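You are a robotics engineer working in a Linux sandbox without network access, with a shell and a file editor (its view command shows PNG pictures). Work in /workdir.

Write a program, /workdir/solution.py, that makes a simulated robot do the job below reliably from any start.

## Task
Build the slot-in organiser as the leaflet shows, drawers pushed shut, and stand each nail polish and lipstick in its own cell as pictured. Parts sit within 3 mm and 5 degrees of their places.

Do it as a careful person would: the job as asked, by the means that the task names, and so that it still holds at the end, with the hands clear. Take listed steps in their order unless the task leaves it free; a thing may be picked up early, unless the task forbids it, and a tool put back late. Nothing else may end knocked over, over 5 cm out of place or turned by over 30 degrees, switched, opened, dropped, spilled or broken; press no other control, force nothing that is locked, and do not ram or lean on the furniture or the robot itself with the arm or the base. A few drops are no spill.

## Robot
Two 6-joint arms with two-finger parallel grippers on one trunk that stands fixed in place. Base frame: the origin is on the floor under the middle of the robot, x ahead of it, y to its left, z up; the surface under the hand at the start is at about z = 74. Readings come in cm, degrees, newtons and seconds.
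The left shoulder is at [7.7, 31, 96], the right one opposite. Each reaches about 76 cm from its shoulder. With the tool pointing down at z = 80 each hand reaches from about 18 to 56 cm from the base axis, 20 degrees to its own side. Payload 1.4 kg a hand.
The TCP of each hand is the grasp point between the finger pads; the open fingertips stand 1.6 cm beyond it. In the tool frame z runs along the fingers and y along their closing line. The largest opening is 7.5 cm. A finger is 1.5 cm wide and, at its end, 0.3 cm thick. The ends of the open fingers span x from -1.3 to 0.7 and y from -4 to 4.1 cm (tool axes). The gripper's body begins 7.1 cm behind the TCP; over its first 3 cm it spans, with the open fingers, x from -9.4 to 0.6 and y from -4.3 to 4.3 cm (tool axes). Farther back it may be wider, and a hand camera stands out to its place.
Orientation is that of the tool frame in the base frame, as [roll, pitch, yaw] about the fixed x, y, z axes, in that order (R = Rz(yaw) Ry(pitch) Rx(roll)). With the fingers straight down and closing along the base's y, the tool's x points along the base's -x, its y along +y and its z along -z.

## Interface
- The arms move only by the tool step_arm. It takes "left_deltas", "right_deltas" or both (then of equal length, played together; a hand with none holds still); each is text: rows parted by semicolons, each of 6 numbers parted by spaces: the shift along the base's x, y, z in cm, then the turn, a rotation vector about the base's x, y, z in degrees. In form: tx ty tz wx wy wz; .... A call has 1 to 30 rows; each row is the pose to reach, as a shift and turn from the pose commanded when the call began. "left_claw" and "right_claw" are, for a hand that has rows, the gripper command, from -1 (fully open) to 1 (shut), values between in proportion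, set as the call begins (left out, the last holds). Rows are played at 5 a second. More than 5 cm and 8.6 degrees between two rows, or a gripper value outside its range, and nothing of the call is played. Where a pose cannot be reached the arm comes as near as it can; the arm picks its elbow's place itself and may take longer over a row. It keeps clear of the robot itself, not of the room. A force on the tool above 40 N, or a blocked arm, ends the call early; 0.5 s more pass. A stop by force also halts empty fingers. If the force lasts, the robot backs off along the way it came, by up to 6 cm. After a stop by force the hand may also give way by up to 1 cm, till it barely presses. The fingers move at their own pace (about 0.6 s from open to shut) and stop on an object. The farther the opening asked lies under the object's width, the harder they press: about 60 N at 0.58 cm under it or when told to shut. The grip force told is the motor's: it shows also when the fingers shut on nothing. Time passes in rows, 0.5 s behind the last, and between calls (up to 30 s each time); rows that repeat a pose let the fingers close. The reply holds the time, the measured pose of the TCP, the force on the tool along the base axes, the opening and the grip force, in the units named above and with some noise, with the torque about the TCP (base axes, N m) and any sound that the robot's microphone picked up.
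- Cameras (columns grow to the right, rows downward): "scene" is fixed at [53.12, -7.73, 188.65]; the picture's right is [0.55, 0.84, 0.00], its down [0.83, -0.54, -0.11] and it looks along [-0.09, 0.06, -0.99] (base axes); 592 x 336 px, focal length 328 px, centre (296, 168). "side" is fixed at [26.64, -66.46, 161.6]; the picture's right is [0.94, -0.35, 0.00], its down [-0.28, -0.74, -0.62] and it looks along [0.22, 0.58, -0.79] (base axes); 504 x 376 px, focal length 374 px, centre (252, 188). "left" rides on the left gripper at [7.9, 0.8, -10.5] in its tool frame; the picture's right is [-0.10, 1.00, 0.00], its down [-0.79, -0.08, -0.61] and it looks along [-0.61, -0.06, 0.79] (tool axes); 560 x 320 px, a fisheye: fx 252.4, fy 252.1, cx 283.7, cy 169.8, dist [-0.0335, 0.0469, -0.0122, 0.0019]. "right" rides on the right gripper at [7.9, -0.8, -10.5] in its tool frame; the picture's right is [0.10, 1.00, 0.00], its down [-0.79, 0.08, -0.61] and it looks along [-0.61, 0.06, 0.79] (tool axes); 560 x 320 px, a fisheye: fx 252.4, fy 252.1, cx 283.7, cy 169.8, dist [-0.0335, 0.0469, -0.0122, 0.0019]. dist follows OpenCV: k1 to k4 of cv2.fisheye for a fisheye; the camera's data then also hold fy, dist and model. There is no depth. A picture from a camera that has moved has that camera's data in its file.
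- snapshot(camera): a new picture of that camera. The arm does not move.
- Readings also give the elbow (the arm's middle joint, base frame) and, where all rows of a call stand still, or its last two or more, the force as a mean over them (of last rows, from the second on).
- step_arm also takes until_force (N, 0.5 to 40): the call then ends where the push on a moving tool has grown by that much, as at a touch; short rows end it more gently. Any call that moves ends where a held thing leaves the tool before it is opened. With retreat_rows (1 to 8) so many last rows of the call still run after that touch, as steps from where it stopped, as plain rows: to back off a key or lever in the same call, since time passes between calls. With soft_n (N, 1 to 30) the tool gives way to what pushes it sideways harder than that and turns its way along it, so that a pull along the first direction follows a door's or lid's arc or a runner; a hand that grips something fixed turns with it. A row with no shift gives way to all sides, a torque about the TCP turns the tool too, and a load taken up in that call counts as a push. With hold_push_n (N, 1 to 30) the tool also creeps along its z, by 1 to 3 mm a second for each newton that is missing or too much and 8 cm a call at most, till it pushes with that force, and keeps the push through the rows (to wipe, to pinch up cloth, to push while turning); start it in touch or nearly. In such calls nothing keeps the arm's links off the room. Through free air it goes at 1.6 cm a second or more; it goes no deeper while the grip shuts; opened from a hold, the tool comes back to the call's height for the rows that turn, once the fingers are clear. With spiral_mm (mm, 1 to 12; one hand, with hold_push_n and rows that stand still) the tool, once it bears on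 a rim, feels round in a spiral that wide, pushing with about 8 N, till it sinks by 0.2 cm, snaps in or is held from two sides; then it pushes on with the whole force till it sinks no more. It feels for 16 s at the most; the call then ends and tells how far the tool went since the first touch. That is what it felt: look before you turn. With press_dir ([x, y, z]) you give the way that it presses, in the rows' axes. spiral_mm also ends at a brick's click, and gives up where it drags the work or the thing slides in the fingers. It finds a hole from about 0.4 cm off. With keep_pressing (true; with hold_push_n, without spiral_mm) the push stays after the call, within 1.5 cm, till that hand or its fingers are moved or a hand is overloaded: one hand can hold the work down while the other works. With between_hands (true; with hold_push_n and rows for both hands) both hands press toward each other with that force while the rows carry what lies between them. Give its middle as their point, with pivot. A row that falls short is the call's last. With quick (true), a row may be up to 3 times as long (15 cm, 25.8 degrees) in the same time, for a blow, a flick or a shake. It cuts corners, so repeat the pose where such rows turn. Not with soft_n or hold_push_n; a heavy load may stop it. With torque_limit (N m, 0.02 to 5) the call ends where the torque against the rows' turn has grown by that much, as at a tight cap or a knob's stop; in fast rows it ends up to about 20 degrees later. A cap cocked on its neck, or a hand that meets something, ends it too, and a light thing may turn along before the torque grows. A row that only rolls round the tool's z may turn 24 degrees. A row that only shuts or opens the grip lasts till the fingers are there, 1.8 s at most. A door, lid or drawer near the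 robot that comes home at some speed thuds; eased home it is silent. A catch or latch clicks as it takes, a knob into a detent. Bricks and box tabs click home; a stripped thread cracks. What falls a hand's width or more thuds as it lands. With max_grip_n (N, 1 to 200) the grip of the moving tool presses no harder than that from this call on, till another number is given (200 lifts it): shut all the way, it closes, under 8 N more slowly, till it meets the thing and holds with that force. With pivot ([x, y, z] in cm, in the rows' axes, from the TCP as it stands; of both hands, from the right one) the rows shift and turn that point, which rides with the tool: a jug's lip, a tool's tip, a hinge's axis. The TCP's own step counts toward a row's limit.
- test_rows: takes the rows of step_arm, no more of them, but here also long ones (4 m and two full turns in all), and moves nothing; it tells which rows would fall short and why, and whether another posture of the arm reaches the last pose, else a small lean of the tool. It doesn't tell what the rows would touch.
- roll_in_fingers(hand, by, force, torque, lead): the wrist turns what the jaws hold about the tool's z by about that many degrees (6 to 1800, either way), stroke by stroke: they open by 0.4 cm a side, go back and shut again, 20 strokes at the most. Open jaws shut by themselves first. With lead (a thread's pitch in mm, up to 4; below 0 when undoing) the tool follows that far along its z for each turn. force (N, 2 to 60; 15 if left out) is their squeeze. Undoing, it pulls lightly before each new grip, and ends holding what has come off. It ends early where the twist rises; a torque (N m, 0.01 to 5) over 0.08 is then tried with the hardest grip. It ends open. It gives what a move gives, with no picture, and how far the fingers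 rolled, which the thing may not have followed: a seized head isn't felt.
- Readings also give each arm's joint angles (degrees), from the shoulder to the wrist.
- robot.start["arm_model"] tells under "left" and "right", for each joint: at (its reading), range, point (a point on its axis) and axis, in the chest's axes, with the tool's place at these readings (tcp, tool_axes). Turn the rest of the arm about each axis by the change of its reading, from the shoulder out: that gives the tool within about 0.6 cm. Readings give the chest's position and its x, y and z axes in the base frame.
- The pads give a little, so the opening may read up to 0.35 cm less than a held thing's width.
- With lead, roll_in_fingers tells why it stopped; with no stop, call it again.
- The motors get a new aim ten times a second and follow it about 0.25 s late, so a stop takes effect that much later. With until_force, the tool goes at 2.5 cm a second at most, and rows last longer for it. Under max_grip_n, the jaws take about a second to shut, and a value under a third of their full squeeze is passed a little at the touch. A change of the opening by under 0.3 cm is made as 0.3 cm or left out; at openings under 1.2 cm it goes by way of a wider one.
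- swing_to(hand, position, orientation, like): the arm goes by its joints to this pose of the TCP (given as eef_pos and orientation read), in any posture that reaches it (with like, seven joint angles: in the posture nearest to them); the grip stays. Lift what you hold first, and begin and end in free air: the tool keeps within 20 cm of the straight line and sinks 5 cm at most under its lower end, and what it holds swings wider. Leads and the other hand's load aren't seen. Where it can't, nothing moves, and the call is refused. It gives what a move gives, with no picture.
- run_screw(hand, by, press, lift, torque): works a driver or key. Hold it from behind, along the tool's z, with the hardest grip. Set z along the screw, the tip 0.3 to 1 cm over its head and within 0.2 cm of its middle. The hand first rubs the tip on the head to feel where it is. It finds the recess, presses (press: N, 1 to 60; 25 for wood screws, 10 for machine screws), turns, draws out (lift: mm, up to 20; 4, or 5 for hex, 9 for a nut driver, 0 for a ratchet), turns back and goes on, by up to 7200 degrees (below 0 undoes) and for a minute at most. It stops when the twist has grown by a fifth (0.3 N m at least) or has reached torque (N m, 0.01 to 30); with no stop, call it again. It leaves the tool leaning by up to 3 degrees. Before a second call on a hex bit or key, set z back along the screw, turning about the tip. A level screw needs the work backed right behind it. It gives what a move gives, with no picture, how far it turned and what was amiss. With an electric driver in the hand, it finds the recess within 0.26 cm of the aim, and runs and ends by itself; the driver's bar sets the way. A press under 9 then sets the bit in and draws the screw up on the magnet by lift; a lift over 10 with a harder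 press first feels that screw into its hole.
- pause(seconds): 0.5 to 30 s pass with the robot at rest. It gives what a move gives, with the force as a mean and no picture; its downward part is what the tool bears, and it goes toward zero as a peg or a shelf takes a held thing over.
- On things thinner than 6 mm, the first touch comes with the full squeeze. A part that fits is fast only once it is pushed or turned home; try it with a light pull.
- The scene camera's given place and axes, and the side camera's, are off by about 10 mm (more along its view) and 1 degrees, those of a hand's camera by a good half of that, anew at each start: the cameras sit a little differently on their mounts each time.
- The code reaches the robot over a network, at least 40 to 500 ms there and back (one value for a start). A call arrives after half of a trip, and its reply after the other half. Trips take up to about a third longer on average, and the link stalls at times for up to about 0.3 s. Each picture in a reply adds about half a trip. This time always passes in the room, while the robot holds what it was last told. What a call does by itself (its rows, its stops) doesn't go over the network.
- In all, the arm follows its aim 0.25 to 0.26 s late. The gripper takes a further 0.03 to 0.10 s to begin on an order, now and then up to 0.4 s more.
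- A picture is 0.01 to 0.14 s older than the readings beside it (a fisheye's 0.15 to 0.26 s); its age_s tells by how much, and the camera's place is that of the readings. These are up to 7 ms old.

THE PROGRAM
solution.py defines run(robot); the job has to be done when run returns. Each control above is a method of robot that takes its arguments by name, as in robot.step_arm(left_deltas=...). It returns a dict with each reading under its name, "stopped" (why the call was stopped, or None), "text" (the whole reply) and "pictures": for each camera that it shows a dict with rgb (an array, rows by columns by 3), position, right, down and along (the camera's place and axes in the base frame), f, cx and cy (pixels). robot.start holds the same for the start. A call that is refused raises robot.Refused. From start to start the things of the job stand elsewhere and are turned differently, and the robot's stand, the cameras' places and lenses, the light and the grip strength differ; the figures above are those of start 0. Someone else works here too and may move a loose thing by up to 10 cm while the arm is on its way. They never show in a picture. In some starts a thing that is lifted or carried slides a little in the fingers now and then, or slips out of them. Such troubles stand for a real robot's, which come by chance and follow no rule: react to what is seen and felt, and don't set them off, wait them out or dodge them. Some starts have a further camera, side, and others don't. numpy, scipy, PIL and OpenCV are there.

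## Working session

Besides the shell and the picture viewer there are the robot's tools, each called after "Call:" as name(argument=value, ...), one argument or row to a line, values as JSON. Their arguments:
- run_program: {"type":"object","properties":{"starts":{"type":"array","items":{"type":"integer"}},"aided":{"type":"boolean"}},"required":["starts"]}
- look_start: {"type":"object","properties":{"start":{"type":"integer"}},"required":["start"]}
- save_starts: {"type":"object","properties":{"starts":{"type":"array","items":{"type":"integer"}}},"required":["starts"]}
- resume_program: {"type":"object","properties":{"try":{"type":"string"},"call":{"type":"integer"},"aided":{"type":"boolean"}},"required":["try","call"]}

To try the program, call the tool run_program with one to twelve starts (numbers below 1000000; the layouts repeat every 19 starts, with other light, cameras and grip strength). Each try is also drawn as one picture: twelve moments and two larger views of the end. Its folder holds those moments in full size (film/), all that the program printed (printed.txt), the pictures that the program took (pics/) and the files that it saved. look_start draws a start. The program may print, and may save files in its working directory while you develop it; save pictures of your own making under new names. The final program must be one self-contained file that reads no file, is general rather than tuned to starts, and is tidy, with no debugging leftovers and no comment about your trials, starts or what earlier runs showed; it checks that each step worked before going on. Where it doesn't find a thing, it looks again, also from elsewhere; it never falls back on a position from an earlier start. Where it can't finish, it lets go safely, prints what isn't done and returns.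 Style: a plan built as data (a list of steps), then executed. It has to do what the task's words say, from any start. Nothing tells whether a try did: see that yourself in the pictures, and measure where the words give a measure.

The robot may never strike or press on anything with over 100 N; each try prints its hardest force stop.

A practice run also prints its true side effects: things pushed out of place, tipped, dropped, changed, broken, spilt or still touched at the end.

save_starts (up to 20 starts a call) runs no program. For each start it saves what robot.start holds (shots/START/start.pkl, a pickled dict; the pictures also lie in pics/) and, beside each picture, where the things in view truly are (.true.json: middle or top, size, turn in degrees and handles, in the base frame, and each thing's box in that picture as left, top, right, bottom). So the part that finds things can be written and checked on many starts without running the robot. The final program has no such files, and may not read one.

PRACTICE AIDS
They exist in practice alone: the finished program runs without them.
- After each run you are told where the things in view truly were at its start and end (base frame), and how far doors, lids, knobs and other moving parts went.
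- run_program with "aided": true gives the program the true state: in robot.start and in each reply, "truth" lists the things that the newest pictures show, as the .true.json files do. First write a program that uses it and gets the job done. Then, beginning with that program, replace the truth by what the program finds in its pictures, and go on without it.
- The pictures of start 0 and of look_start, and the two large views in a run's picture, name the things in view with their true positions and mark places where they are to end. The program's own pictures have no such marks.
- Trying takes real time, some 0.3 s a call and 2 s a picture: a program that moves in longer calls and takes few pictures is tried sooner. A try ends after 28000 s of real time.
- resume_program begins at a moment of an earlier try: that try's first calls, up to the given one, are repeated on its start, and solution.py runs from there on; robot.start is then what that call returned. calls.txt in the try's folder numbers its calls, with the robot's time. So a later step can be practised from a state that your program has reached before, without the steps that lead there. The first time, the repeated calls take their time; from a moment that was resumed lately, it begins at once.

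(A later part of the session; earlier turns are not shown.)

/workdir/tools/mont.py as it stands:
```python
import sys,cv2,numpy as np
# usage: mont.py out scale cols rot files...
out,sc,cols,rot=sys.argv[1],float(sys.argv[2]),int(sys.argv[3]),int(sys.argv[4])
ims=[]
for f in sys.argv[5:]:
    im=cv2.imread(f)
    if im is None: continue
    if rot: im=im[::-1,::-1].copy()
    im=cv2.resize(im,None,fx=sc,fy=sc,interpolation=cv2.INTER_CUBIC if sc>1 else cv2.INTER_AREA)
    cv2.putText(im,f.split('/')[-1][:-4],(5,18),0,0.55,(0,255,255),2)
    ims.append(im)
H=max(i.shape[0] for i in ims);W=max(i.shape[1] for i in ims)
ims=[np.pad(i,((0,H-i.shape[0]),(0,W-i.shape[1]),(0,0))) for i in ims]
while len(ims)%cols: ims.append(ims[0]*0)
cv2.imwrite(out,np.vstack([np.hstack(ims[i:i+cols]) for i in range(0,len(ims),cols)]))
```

Call:
run_program(
  starts=[0,1,2,3,4,5,6,7,8,9],
)

```text
start 0: the program ran to its end; ended at 31 s after 13 calls; force stops 0; side effects: none; picture: runs/012_start0/film.png
truly, at the start (base frame, cm): organiser base middle [51.7, -5.2, 75.0], turned 14.0 degrees; back panel middle [63.7, 26.5, 77.5], turned -90.0 degrees; side panel middle [59.3, 32.8, 77.5], turned -90.0 degrees; side panel middle [59.3, 20.2, 77.5], turned -90.0 degrees; small drawer middle [47.7, -30.5, 76.7], turned -90.0 degrees; small drawer middle [47.7, -42.5, 76.7], turned -90.0 degrees; top deck middle [60.5, -36.5, 76.2], turned -90.0 degrees; long divider middle [54.9, 26.5, 76.0], turned -90.0 degrees; short divider middle [50.7, 32.5, 76.0], turned -90.0 degrees; short divider middle [50.7, 20.5, 76.0], turned -90.0 degrees; short divider middle [46.5, 26.5, 76.0], turned -90.0 degrees; teal nail polish middle [33.6, -36.9, 78.0], turned 130.0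 degrees; yellow nail polish middle [41.2, -21.6, 78.0], turned -24.0 degrees; blue nail polish middle [33.9, -42.9, 78.0], turned -93.0 degrees; green nail polish middle [39.7, -37.6, 78.5], turned -81.0 degrees; red lipstick middle [55.0, 12.0, 77.7], turned 39.0 degrees
truly, at the end (base frame, cm): organiser base middle [51.7, -5.2, 75.0], turned 14.0 degrees; back panel middle [63.7, 26.5, 77.5], turned -90.0 degrees; side panel middle [59.3, 32.8, 77.5], turned -90.0 degrees; side panel middle [59.3, 20.2, 77.5], turned -90.0 degrees; small drawer middle [47.7, -30.5, 76.7], turned -90.0 degrees; small drawer middle [47.7, -42.5, 76.7], turned -90.0 degrees; top deck middle [60.5, -36.5, 76.2], turned -90.0 degrees; long divider middle [54.9, 26.5, 76.0], turned -90.0 degrees; short divider middle [50.7, 32.5, 76.0], turned -90.0 degrees; short divider middle [50.7, 20.5, 76.0], turned -90.0 degrees; short divider middle [46.5, 26.5, 76.0], turned -90.0 degrees; teal nail polish middle [33.6, -36.9, 78.0], turned 130.0 degrees; yellow nail polish middle [41.2, -21.6, 78.0], turned -24.0 degrees; blue nail polish middle [33.9, -42.9, 78.0], turned -93.0 degrees; green nail polish middle [39.7, -37.6, 78.5], turned -81.0 degrees; red lipstick middle [55.0, 12.0, 77.7], turned 39.0 degrees
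rac(49.3,23.7|-178) tra(49.9,-37.2|89) dec(59.7,-37.5|-91) bas(51.0,-6.2|14) firdra(46.6,-43.6|-91) secdra(46.7,-31.3|-90) teapol(31.9,-37.5|0) yelpol(40.2,-22.4|0) blupol(32.1,-43.5|0) grepol(37.9,-38.0|-0) redlip(53.3,11.1|-0) pinlip(39.4,16.8|0) purlip(36.0,21.4|-0) oralip(44.9,15.9|-0) [-1.90 -1.45 0.00]

start 1: the program ran to its end; ended at 46 s after 16 calls; force stops 0; side effects: none; picture: runs/012_start1/film.png
truly, at the start (base frame, cm): organiser base middle [45.2, -2.8, 75.0], turned -19.0 degrees; back panel middle [58.7, 21.5, 77.5], turned -90.0 degrees; side panel middle [54.3, 27.8, 77.5], turned -90.0 degrees; side panel middle [54.3, 15.2, 77.5], turned -90.0 degrees; small drawer middle [41.2, -38.2, 76.7], turned 90.0 degrees; small drawer middle [41.5, -48.1, 76.7], turned -92.0 degrees; top deck middle [54.5, -42.6, 76.2], turned -92.0 degrees; long divider middle [49.9, 21.5, 76.0], turned -90.0 degrees; short divider middle [45.7, 27.5, 76.0], turned -90.0 degrees; short divider middle [45.7, 15.5, 76.0], turned -90.0 degrees; short divider middle [41.5, 21.5, 76.0], turned -90.0 degrees; teal nail polish middle [33.0, -44.6, 78.5], turned -92.0 degrees; yellow nail polish middle [33.4, -21.8, 78.0], turned 62.0 degrees; blue nail polish middle [32.8, -50.4, 78.5], turned -92.0 degrees; green nail polish middle [33.3, -38.8, 78.5], turned -92.0 degrees; red lipstick middle [38.4, 32.8, 78.2], turned 89.0 degrees
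truly, at the end (base frame, cm): organiser base middle [45.2, -2.8, 75.0], turned -19.0 degrees; back panel middle [58.7, 21.5, 77.5], turned -90.0 degrees; side panel middle [54.3, 27.8, 77.5], turned -90.0 degrees; side panel middle [54.3, 15.2, 77.5], turned -90.0 degrees; small drawer middle [41.2, -38.2, 76.7], turned 90.0 degrees; small drawer middle [41.5, -48.1, 76.7], turned -92.0 degrees; top deck middle [54.5, -42.6, 76.2], turned -92.0 degrees; long divider middle [49.9, 21.5, 76.0], turned -90.0 degrees; short divider middle [45.7, 27.5, 76.0], turned -90.0 degrees; short divider middle [45.7, 15.5, 76.0], turned -90.0 degrees; short divider middle [41.5, 21.5, 76.0], turned -90.0 degrees; teal nail polish middle [33.0, -44.6, 78.5], turned -92.0 degrees; yellow nail polish middle [33.4, -21.8, 78.0], turned 62.0 degrees; blue nail polish middle [32.8, -50.4, 78.5], turned -92.0 degrees; green nail polish middle [33.3, -38.8, 78.5], turned -92.0 degrees; red lipstick middle [38.4, 32.8, 78.2], turned 89.0 degrees
rac(49.4,28.1|-90) tra(46.4,-41.7|87) dec(55.0,-42.5|-95) bas(44.9,-4.5|-20) firdra(41.9,-38.6|90) secdra(42.1,-49.4|-92) teapol(33.4,-44.3|0) yelpol(33.7,-21.1|-0) blupol(33.2,-50.6|-0) grepol(33.5,-38.2|-0) redlip(38.4,32.7|-0) pinlip(34.7,32.7|0) purlip(41.1,11.6|0) oralip(33.7,17.3|-0) [-0.05 3.94 0.00]

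start 2: the program ran to its end; ended at 31 s after 13 calls; force stops 0; side effects: none; picture: runs/012_start2/film.png
truly, at the start (base frame, cm): organiser base middle [58.3, -0.3, 75.0], turned -169.0 degrees; back panel middle [68.7, 29.4, 77.5], turned -92.0 degrees; side panel middle [64.6, 35.9, 77.5], turned -92.0 degrees; side panel middle [64.0, 23.3, 77.5], turned -92.0 degrees; small drawer middle [54.9, -23.3, 76.7], turned -90.0 degrees; small drawer middle [54.9, -35.3, 76.7], turned -90.0 degrees; top deck middle [67.7, -29.3, 76.2], turned -90.0 degrees; long divider middle [59.9, 29.8, 76.0], turned -92.0 degrees; short divider middle [56.0, 36.0, 76.0], turned -92.0 degrees; short divider middle [55.5, 24.0, 76.0], turned -92.0 degrees; short divider middle [51.5, 30.1, 76.0], turned -92.0 degrees; teal nail polish middle [46.3, -32.3, 78.5], turned -90.0 degrees; yellow nail polish middle [46.3, -20.7, 78.5], turned -90.0 degrees; blue nail polish middle [41.4, -42.1, 78.0], turned 54.0 degrees; green nail polish middle [41.1, -28.2, 78.0], turned 155.0 degrees; red lipstick middle [54.1, 44.4, 77.7], turned 72.0 degrees
truly, at the end (base frame, cm): organiser base middle [58.3, -0.3, 75.0], turned -169.0 degrees; back panel middle [68.7, 29.4, 77.5], turned -92.0 degrees; side panel middle [64.6, 35.9, 77.5], turned -92.0 degrees; side panel middle [64.0, 23.3, 77.5], turned -92.0 degrees; small drawer middle [54.9, -23.3, 76.7], turned -90.0 degrees; small drawer middle [54.9, -35.3, 76.7], turned -90.0 degrees; top deck middle [67.7, -29.3, 76.2], turned -90.0 degrees; long divider middle [59.9, 29.8, 76.0], turned -92.0 degrees; short divider middle [56.0, 36.0, 76.0], turned -92.0 degrees; short divider middle [55.5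, 24.0, 76.0], turned -92.0 degrees; short divider middle [51.5, 30.1, 76.0], turned -92.0 degrees; teal nail polish middle [46.3, -32.3, 78.5], turned -90.0 degrees; yellow nail polish middle [46.3, -20.7, 78.5], turned -90.0 degrees; blue nail polish middle [41.4, -42.1, 78.0], turned 54.0 degrees; green nail polish middle [41.1, -28.2, 78.0], turned 155.0 degrees; red lipstick middle [54.1, 44.4, 77.7], turned 72.0 degrees
rac(56.3,29.5|-92) tra(58.4,-29.2|90) dec(68.0,-29.3|-89) bas(58.4,-0.1|-169) firdra(55.5,-35.6|-90) secdra(55.7,-23.1|-90) teapol(46.2,-31.9|0) yelpol(46.3,-20.3|-0) blupol(41.4,-41.7|0) grepol(41.2,-27.9|0) redlip(54.0,44.1|0) pinlip(46.8,45.4|0) purlip(42.5,37.8|-0) oralip(49.6,37.1|-0) [-0.96 0.92 0.00]

start 3: the program ran to its end; ended at 36 s after 13 calls; force stops 0; side effects: none; picture: runs/012_start3/film.png
truly, at the start (base frame, cm): organiser base middle [50.3, -9.8, 75.0], turned -174.0 degrees; back panel middle [58.7, 21.5, 77.5], turned -90.0 degrees; side panel middle [54.3, 27.8, 77.5], turned -90.0 degrees; side panel middle [54.3, 15.2, 77.5], turned -90.0 degrees; small drawer middle [43.4, -37.1, 76.7], turned -94.0 degrees; small drawer middle [42.6, -49.1, 76.7], turned -94.0 degrees; top deck middle [55.7, -43.9, 76.2], turned -94.0 degrees; long divider middle [49.9, 21.5, 76.0], turned -90.0 degrees; short divider middle [45.7, 27.5, 76.0], turned -90.0 degrees; short divider middle [45.7, 15.5, 76.0], turned -90.0 degrees; short divider middle [41.5, 21.5, 76.0], turned -90.0 degrees; teal nail polish middle [29.1, -27.4, 78.0], turned 18.0 degrees; yellow nail polish middle [35.0, -33.8, 78.5], turned -94.0 degrees; blue nail polish middle [32.4, -47.1, 78.5], turned 71.0 degrees; green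 nail polish middle [34.6, -39.6, 78.5], turned -94.0 degrees; red lipstick middle [63.9, 29.0, 77.7], turned 162.0 degrees
truly, at the end (base frame, cm): organiser base middle [50.3, -9.8, 75.0], turned -174.0 degrees; back panel middle [58.7, 21.5, 77.5], turned -90.0 degrees; side panel middle [54.3, 27.8, 77.5], turned -90.0 degrees; side panel middle [54.3, 15.2, 77.5], turned -90.0 degrees; small drawer middle [43.4, -37.1, 76.7], turned -94.0 degrees; small drawer middle [42.6, -49.1, 76.7], turned -94.0 degrees; top deck middle [55.7, -43.9, 76.2], turned -94.0 degrees; long divider middle [49.9, 21.5, 76.0], turned -90.0 degrees; short divider middle [45.7, 27.5, 76.0], turned -90.0 degrees; short divider middle [45.7, 15.5, 76.0], turned -90.0 degrees; short divider middle [41.5, 21.5, 76.0], turned -90.0 degrees; teal nail polish middle [29.1, -27.4, 78.0], turned 18.0 degrees; yellow nail polish middle [35.0, -33.8, 78.5], turned -94.0 degrees; blue nail polish middle [32.4, -47.1, 78.5], turned 71.0 degrees; green nail polish middle [34.6, -39.6, 78.5], turned -94.0 degrees; red lipstick middle [63.9, 29.0, 77.7], turned 162.0 degrees
rac(46.0,21.3|-90) tra(46.6,-43.4|87) dec(55.5,-43.7|-93) bas(50.1,-9.7|-173) firdra(42.2,-49.1|-91) secdra(43.1,-37.0|-91) teapol(29.5,-30.1|-0) yelpol(35.7,-37.3|0) blupol(31.9,-46.9|0) grepol(35.5,-43.6|0) redlip(63.0,29.5|-0) pinlip(31.4,14.3|0) purlip(40.3,12.4|0) oralip(42.1,36.3|0) [0.82 0.14 0.00]

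start 4: the program ran to its end; ended at 37 s after 13 calls; force stops 0; side effects: none; picture: runs/012_start4/film.png
truly, at the start (base frame, cm): organiser base middle [61.0, -3.2, 75.0], turned -118.0 degrees; back panel middle [68.7, 26.5, 77.5], turned -90.0 degrees; side panel middle [64.3, 32.8, 77.5], turned -90.0 degrees; side panel middle [64.3, 20.2, 77.5], turned -90.0 degrees; small drawer middle [42.3, -15.7, 76.2], turned -175.0 degrees; small drawer middle [54.8, -42.1, 76.7], turned -90.0 degrees; top deck middle [67.6, -36.1, 76.2], turned -90.0 degrees; long divider middle [59.9, 26.5, 76.0], turned -90.0 degrees; short divider middle [55.7, 32.5, 76.0], turned -90.0 degrees; short divider middle [55.7, 20.5, 76.0], turned -90.0 degrees; short divider middle [51.5, 26.5, 76.0], turned -90.0 degrees; teal nail polish middle [59.3, -50.9, 78.0], turned -52.0 degrees; yellow nail polish middle [46.2, -27.4, 78.5], turned -90.0 degrees; blue nail polish middle [39.0, -29.4, 78.0], turned -100.0 degrees; green nail polish middle [52.2, -34.1, 78.5], turned -20.0 degrees; red lipstick middle [48.7, 29.8, 78.2], turned 93.0 degrees
truly, at the end (base frame, cm): organiser base middle [61.0, -3.2, 75.0], turned -118.0 degrees; back panel middle [68.7, 26.5, 77.5], turned -90.0 degrees; side panel middle [64.3, 32.8, 77.5], turned -90.0 degrees; side panel middle [64.3, 20.2, 77.5], turned -90.0 degrees; small drawer middle [42.3, -15.7, 76.2], turned -175.0 degrees; small drawer middle [54.8, -42.1, 76.7], turned -90.0 degrees; top deck middle [67.6, -36.1, 76.2], turned -90.0 degrees; long divider middle [59.9, 26.5, 76.0], turned -90.0 degrees; short divider middle [55.7, 32.5, 76.0], turned -90.0 degrees; short divider middle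 [55.7, 20.5, 76.0], turned -90.0 degrees; short divider middle [51.5, 26.5, 76.0], turned -90.0 degrees; teal nail polish middle [59.3, -50.9, 78.0], turned -52.0 degrees; yellow nail polish middle [46.2, -27.4, 78.5], turned -90.0 degrees; blue nail polish middle [39.0, -29.4, 78.0], turned -100.0 degrees; green nail polish middle [52.2, -34.1, 78.5], turned -20.0 degrees; red lipstick middle [48.7, 29.8, 78.2], turned 93.0 degrees
rac(55.5,25.8|-91) tra(57.2,-36.6|90) dec(67.6,-36.4|-90) bas(60.1,-3.5|-118) firdra(54.7,-42.4|-90) secdra(41.7,-15.6|-172) teapol(58.4,-51.1|0) yelpol(45.2,-27.5|0) blupol(38.0,-29.5|-0) grepol(51.1,-34.3|0) redlip(47.7,29.6|0) pinlip(46.9,15.2|-0) purlip(41.2,21.7|0) oralip(38.4,38.2|0) [2.29 1.65 0.00]

start 5: the program ran to its end; ended at 31 s after 13 calls; force stops 0; side effects: none; picture: runs/012_start5/film.png
truly, at the start (base frame, cm): organiser base middle [52.6, -8.7, 75.0], turned 80.0 degrees; back panel middle [63.7, 26.5, 77.5], turned -90.0 degrees; side panel middle [59.3, 32.8, 77.5], turned -90.0 degrees; side panel middle [59.3, 20.2, 77.5], turned -90.0 degrees; small drawer middle [49.2, -33.0, 76.7], turned -93.0 degrees; small drawer middle [49.2, -44.5, 76.7], turned 8.0 degrees; top deck middle [61.6, -39.7, 76.2], turned -93.0 degrees; long divider middle [54.9, 26.5, 76.0], turned -90.0 degrees; short divider middle [50.7, 32.5, 76.0], turned -90.0 degrees; short divider middle [50.7, 20.5, 76.0], turned -90.0 degrees; short divider middle [46.5, 26.5, 76.0], turned -90.0 degrees; teal nail polish middle [35.5, -29.2, 78.0], turned 152.0 degrees; yellow nail polish middle [40.7, -29.8, 78.5], turned -93.0 degrees; blue nail polish middle [40.0, -48.8, 78.5], turned -153.0 degrees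; green nail polish middle [40.4, -35.6, 78.5], turned -93.0 degrees; red lipstick middle [37.9, 31.9, 78.2], turned -134.0 degrees
truly, at the end (base frame, cm): organiser base middle [52.6, -8.7, 75.0], turned 80.0 degrees; back panel middle [63.7, 26.5, 77.5], turned -90.0 degrees; side panel middle [59.3, 32.8, 77.5], turned -90.0 degrees; side panel middle [59.3, 20.2, 77.5], turned -90.0 degrees; small drawer middle [49.2, -33.0, 76.7], turned -93.0 degrees; small drawer middle [49.2, -44.5, 76.7], turned 8.0 degrees; top deck middle [61.6, -39.7, 76.2], turned -93.0 degrees; long divider middle [54.9, 26.5, 76.0], turned -90.0 degrees; short divider middle [50.7, 32.5, 76.0], turned -90.0 degrees; short divider middle [50.7, 20.5, 76.0], turned -90.0 degrees; short divider middle [46.5, 26.5, 76.0], turned -90.0 degrees; teal nail polish middle [35.5, -29.2, 78.0], turned 152.0 degrees; yellow nail polish middle [40.7, -29.8, 78.5], turned -93.0 degrees; blue nail polish middle [40.0, -48.8, 78.5], turned -153.0 degrees; green nail polish middle [40.4, -35.6, 78.5], turned -93.0 degrees; red lipstick middle [37.9, 31.9, 78.2], turned -134.0 degrees
FAILED not found: purple lipstick
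rac(51.4,26.0|-91) tra(51.8,-39.7|86) dec(61.6,-39.9|-94) bas(52.3,-10.0|80) firdra(49.2,-44.9|8) secdra(49.2,-33.1|-92) teapol(35.2,-29.4|-0) yelpol(40.3,-30.1|-0) blupol(39.3,-49.2|-0) grepol(40.0,-35.9|-0) redlip(38.0,31.9|0) pinlip(42.0,37.5|-0) oralip(39.2,15.9|0) [0.92 -0.26 0.00]

start 6: the program ran to its end; ended at 38 s after 13 calls; force stops 0; side effects: none; picture: runs/012_start6/film.png
truly, at the start (base frame, cm): organiser base middle [59.4, -4.1, 75.0], turned 103.0 degrees; back panel middle [68.7, 26.5, 77.5], turned -90.0 degrees; side panel middle [64.3, 32.8, 77.5], turned -90.0 degrees; side panel middle [64.3, 20.2, 77.5], turned -90.0 degrees; small drawer middle [43.4, -11.6, 76.2], turned -46.0 degrees; small drawer middle [50.9, -44.7, 76.7], turned -99.0 degrees; top deck middle [64.5, -40.9, 76.2], turned -99.0 degrees; long divider middle [59.9, 26.5, 76.0], turned -90.0 degrees; short divider middle [55.7, 32.5, 76.0], turned -90.0 degrees; short divider middle [55.7, 20.5, 76.0], turned -90.0 degrees; short divider middle [51.5, 26.5, 76.0], turned -90.0 degrees; teal nail polish middle [47.9, -37.1, 78.5], turned -103.0 degrees; yellow nail polish middle [53.8, -32.7, 78.5], turned -177.0 degrees; blue nail polish middle [42.3, -44.0, 78.5], turned -84.0 degrees; green nail polish middle [42.6, -35.5, 78.5], turned 24.0 degrees; red lipstick middle [52.9, 18.7, 78.2], turned 174.0 degrees
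truly, at the end (base frame, cm): organiser base middle [59.4, -4.1, 75.0], turned 103.0 degrees; back panel middle [68.7, 26.5, 77.5], turned -90.0 degrees; side panel middle [64.3, 32.8, 77.5], turned -90.0 degrees; side panel middle [64.3, 20.2, 77.5], turned -90.0 degrees; small drawer middle [43.4, -11.6, 76.2], turned -46.0 degrees; small drawer middle [50.9, -44.7, 76.7], turned -99.0 degrees; top deck middle [64.5, -40.9, 76.2], turned -99.0 degrees; long divider middle [59.9, 26.5, 76.0], turned -90.0 degrees; short divider middle [55.7, 32.5, 76.0], turned -90.0 degrees; short divider middle [55.7, 20.5, 76.0], turned -90.0 degrees; short divider middle [51.5, 26.5, 76.0], turned -90.0 degrees; teal nail polish middle [47.9, -37.1, 78.5], turned -103.0 degrees; yellow nail polish middle [53.8, -32.7, 78.5], turned -177.0 degrees; blue nail polish middle [42.3, -44.0, 78.5], turned -84.0 degrees; green nail polish middle [42.6, -35.5, 78.5], turned 24.0 degrees; red lipstick middle [52.9, 18.7, 78.2], turned 174.0 degrees
rac(56.6,26.7|-90) tra(55.6,-39.1|81) dec(64.9,-40.5|-98) bas(59.6,-3.1|104) firdra(51.2,-45.1|-99) secdra(43.9,-10.7|-45) teapol(48.3,-36.9|-0) yelpol(54.1,-32.4|-0) blupol(42.5,-43.7|-0) grepol(42.8,-35.3|0) redlip(52.9,18.8|0) pinlip(45.8,12.6|-0) purlip(42.1,36.8|-0) oralip(39.1,13.0|0) [-1.33 -0.82 0.00]

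start 7: the program ran to its end; ended at 37 s after 13 calls; force stops 0; side effects: none; picture: runs/012_start7/film.png
truly, at the start (base frame, cm): organiser base middle [51.5, -13.1, 75.0], turned -31.0 degrees; back panel middle [68.6, 15.6, 77.5], turned -91.0 degrees; side panel middle [64.4, 22.0, 77.5], turned -91.0 degrees; side panel middle [64.0, 9.4, 77.5], turned -91.0 degrees; small drawer middle [54.0, -42.5, 76.7], turned -92.0 degrees; small drawer middle [53.6, -54.5, 76.7], turned -92.0 degrees; top deck middle [66.6, -48.9, 76.2], turned -92.0 degrees; long divider middle [59.8, 15.8, 76.0], turned -91.0 degrees; short divider middle [55.7, 21.9, 76.0], turned -91.0 degrees; short divider middle [55.4, 9.9, 76.0], turned -91.0 degrees; short divider middle [51.4, 16.1, 76.0], turned -91.0 degrees; teal nail polish middle [44.8, -53.6, 78.5], turned -95.0 degrees; yellow nail polish middle [42.5, -29.5, 78.0], turned 44.0 degrees; blue nail polish middle [39.9, -45.4, 78.0], turned -90.0 degrees; green nail polish middle [45.3, -45.4, 78.5], turned -92.0 degrees; red lipstick middle [52.4, 25.6, 78.2], turned 171.0 degrees
truly, at the end (base frame, cm): organiser base middle [51.5, -13.1, 75.0], turned -31.0 degrees; back panel middle [68.6, 15.6, 77.5], turned -91.0 degrees; side panel middle [64.4, 22.0, 77.5], turned -91.0 degrees; side panel middle [64.0, 9.4, 77.5], turned -91.0 degrees; small drawer middle [54.0, -42.5, 76.7], turned -92.0 degrees; small drawer middle [53.6, -54.5, 76.7], turned -92.0 degrees; top deck middle [66.6, -48.9, 76.2], turned -92.0 degrees; long divider middle [59.8, 15.8, 76.0], turned -91.0 degrees; short divider middle [55.7, 21.9, 76.0], turned -91.0 degrees; short divider middle [55.4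, 9.9, 76.0], turned -91.0 degrees; short divider middle [51.4, 16.1, 76.0], turned -91.0 degrees; teal nail polish middle [44.8, -53.6, 78.5], turned -95.0 degrees; yellow nail polish middle [42.5, -29.5, 78.0], turned 44.0 degrees; blue nail polish middle [39.9, -45.4, 78.0], turned -90.0 degrees; green nail polish middle [45.3, -45.4, 78.5], turned -92.0 degrees; red lipstick middle [52.4, 25.6, 78.2], turned 171.0 degrees
rac(56.0,16.4|-91) tra(57.5,-48.1|89) dec(66.8,-48.6|-91) bas(51.5,-12.9|-30) firdra(53.9,-54.6|-91) secdra(54.2,-42.3|-91) teapol(45.2,-53.4|0) yelpol(42.6,-29.3|0) blupol(40.1,-45.3|-0) grepol(45.4,-45.1|0) redlip(52.1,26.5|-0) pinlip(46.6,21.6|-0) purlip(45.6,31.9|0) oralip(49.3,8.5|0) [-0.06 -1.23 0.00]

start 8: the program ran to its end; ended at 31 s after 13 calls; force stops 0; side effects: none; picture: runs/012_start8/film.png
truly, at the start (base frame, cm): organiser base middle [43.1, -15.1, 75.0], turned 147.0 degrees; back panel middle [59.8, 20.1, 77.5], turned -92.0 degrees; side panel middle [55.6, 26.6, 77.5], turned -92.0 degrees; side panel middle [55.2, 14.0, 77.5], turned -92.0 degrees; small drawer middle [42.7, -35.5, 76.7], turned -90.0 degrees; small drawer middle [42.7, -47.5, 76.7], turned -90.0 degrees; top deck middle [55.5, -41.5, 76.2], turned -90.0 degrees; long divider middle [51.0, 20.4, 76.0], turned -92.0 degrees; short divider middle [47.0, 26.5, 76.0], turned -92.0 degrees; short divider middle [46.6, 14.5, 76.0], turned -92.0 degrees; short divider middle [42.6, 20.7, 76.0], turned -92.0 degrees; teal nail polish middle [33.4, -56.4, 78.0], turned 123.0 degrees; yellow nail polish middle [32.6, -30.8, 78.5], turned -78.0 degrees; blue nail polish middle [34.1, -50.2, 78.5], turned -90.0 degrees; green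 nail polish middle [28.6, -36.7, 78.0], turned -161.0 degrees; red lipstick middle [36.5, 23.8, 78.2], turned -92.0 degrees
truly, at the end (base frame, cm): organiser base middle [43.1, -15.1, 75.0], turned 147.0 degrees; back panel middle [59.8, 20.1, 77.5], turned -92.0 degrees; side panel middle [55.6, 26.6, 77.5], turned -92.0 degrees; side panel middle [55.2, 14.0, 77.5], turned -92.0 degrees; small drawer middle [42.7, -35.5, 76.7], turned -90.0 degrees; small drawer middle [42.7, -47.5, 76.7], turned -90.0 degrees; top deck middle [55.5, -41.5, 76.2], turned -90.0 degrees; long divider middle [51.0, 20.4, 76.0], turned -92.0 degrees; short divider middle [47.0, 26.5, 76.0], turned -92.0 degrees; short divider middle [46.6, 14.5, 76.0], turned -92.0 degrees; short divider middle [42.6, 20.7, 76.0], turned -92.0 degrees; teal nail polish middle [33.4, -56.4, 78.0], turned 123.0 degrees; yellow nail polish middle [32.6, -30.8, 78.5], turned -78.0 degrees; blue nail polish middle [34.1, -50.2, 78.5], turned -90.0 degrees; green nail polish middle [28.6, -36.7, 78.0], turned -161.0 degrees; red lipstick middle [36.5, 23.8, 78.2], turned -92.0 degrees
rac(44.2,17.9|179) tra(44.3,-41.9|90) dec(54.7,-42.1|-90) bas(41.8,-16.0|148) firdra(41.6,-36.5|-90) secdra(41.3,-48.2|-90) teapol(31.5,-56.2|-0) yelpol(30.6,-31.3|-0) blupol(32.1,-50.0|-0) grepol(26.9,-37.3|0) redlip(34.6,22.4|0) pinlip(39.6,11.5|0) purlip(39.5,27.5|0) oralip(34.0,9.1|-0) [-1.53 -0.91 0.00]

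start 9: the program ran to its end; ended at 38 s after 13 calls; force stops 0; side effects: none; picture: runs/012_start9/film.png
truly, at the start (base frame, cm): organiser base middle [54.6, -2.6, 75.0], turned -101.0 degrees; back panel middle [63.7, 31.5, 77.5], turned -90.0 degrees; side panel middle [59.3, 37.8, 77.5], turned -90.0 degrees; side panel middle [59.3, 25.2, 77.5], turned -90.0 degrees; small drawer middle [37.9, -1.5, 76.2], turned -121.0 degrees; small drawer middle [48.9, -39.3, 76.7], turned -89.0 degrees; top deck middle [61.6, -33.1, 76.2], turned -89.0 degrees; long divider middle [54.9, 31.5, 76.0], turned -90.0 degrees; short divider middle [50.7, 37.5, 76.0], turned -90.0 degrees; short divider middle [50.7, 25.5, 76.0], turned -90.0 degrees; short divider middle [46.5, 31.5, 76.0], turned -90.0 degrees; teal nail polish middle [34.9, -31.7, 78.0], turned 80.0 degrees; yellow nail polish middle [47.7, -27.8, 78.5], turned 107.0 degrees; blue nail polish middle [39.7, -38.9, 78.5], turned -77.0 degrees; green nail polish middle [40.2, -30.5, 78.5], turned -89.0 degrees; red lipstick middle [38.4, 31.7, 78.2], turned 92.0 degrees
truly, at the end (base frame, cm): organiser base middle [54.6, -2.6, 75.0], turned -101.0 degrees; back panel middle [63.7, 31.5, 77.5], turned -90.0 degrees; side panel middle [59.3, 37.8, 77.5], turned -90.0 degrees; side panel middle [59.3, 25.2, 77.5], turned -90.0 degrees; small drawer middle [37.9, -1.5, 76.2], turned -121.0 degrees; small drawer middle [48.9, -39.3, 76.7], turned -89.0 degrees; top deck middle [61.6, -33.1, 76.2], turned -89.0 degrees; long divider middle [54.9, 31.5, 76.0], turned -90.0 degrees; short divider middle [50.7, 37.5, 76.0], turned -90.0 degrees; short divider middle [50.7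, 25.5, 76.0], turned -90.0 degrees; short divider middle [46.5, 31.5, 76.0], turned -90.0 degrees; teal nail polish middle [34.9, -31.7, 78.0], turned 80.0 degrees; yellow nail polish middle [47.7, -27.8, 78.5], turned 107.0 degrees; blue nail polish middle [39.7, -38.9, 78.5], turned -77.0 degrees; green nail polish middle [40.2, -30.5, 78.5], turned -89.0 degrees; red lipstick middle [38.4, 31.7, 78.2], turned 92.0 degrees
rac(51.4,31.5|-90) tra(51.8,-33.6|91) dec(61.8,-33.3|-90) bas(54.5,-2.1|-102) firdra(48.8,-40.1|-90) secdra(37.7,-1.0|-121) teapol(34.5,-31.5|0) yelpol(47.4,-27.5|-0) blupol(39.1,-38.8|-0) grepol(39.7,-30.2|0) redlip(38.0,32.8|-0) pinlip(42.1,38.0|0) purlip(33.6,22.3|0) oralip(43.3,43.9|-0) [-0.52 0.86 0.00]
```

```bash
cd /workdir && for s in 0 1 8; do grep -E "rack|rac |find tray" runs/012_start$s/dev.txt | cut -c1-200; done; grep -E "lipstick" runs/012_start5/dev.txt; python3 tools/mont.py v/a.png 0.55 3 0 runs/012_start{0,1,8,5}/L0005.jpg runs/012_start1/L0007.jpg runs/012_start5/pics/004_scene.png
```

```text
  find rack 1.73 [51.8 -35.8 74.0] yaw 89 tilt 0
  find tray 1.66 [52.4 26.7 74.0] yaw 90 tilt 0
  find rack 1.18 [49.3 23.6 74.0] yaw 2 tilt 0
  L5 0.3s l[-0.10 -0.03 -0.56 0.4 -1.7 0.2] | rac 0.75/42 bacpan 0.01/73 lefsid 0.03/23 rigsid 0.09/47 londiv 0.10/55 lefdiv 0.07/17 rigdiv 0.03/35 middiv 0.04/23
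  find rack 1.66 [46.4 17.5 74.0] yaw 90 tilt 0
  find tray 1.37 [46.4 -45.6 74.0] yaw 87 tilt 0
  find rack 1.17 [47.1 19.3 74.0] yaw 86 tilt 0
  L5 0.3s l[-0.26 -0.18 0.17 -0.8 2.3 1.0] | rac 0.59/50 bacpan 0.91/19 lefsid 0.99/26 rigsid 1.00/27 londiv 0.98/19 lefdiv 0.96/18 rigdiv 0.88/14 middiv 1.00/24
  find rack 0.76 [50.2 29.0 74.0] yaw 93 tilt 0
  L8 0.2s r[-0.62 0.01 -0.13 0.5 -2.5 -1.0] | rac 0.61/30 bacpan 0.30/11 lefsid 0.49/16 rigsid 0.30/20 londiv 0.10/11 lefdiv 0.07/6 rigdiv 0.22/9 middiv 0.26/8
  find rack 1.71 [46.8 20.0 74.0] yaw 88 tilt 0
  find tray 1.46 [45.9 -41.0 74.0] yaw 90 tilt 0
  find rack 1.17 [44.0 17.7 74.0] yaw -1 tilt 0
  L5 0.3s l[-0.00 -0.10 -0.44 -0.3 -1.0 0.3] | rac 0.70/48 bacpan 0.00/61 lefsid 0.16/25 rigsid 0.00/38 londiv 0.03/49 lefdiv 0.12/20 rigdiv 0.07/41 middiv 0.21/22
  find red lipstick 1.96 [37.1 32.2 74.5] yaw 0 tilt 0
  find pink lipstick 1.73 [41.1 37.8 74.5] yaw -0 tilt 0
  find purple lipstick None
  find orange lipstick 1.90 [38.3 16.2 74.5] yaw 0 tilt 0
  find purple lipstick None
  find purple lipstick None
  find purple lipstick None
  find purple lipstick None
  find purple lipstick None[ WARN:0@0.041] global loadsave.cpp:275 findDecoder imread_('runs/012_start1/L0007.jpg'): can't open/read file: check file path/integrity
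```

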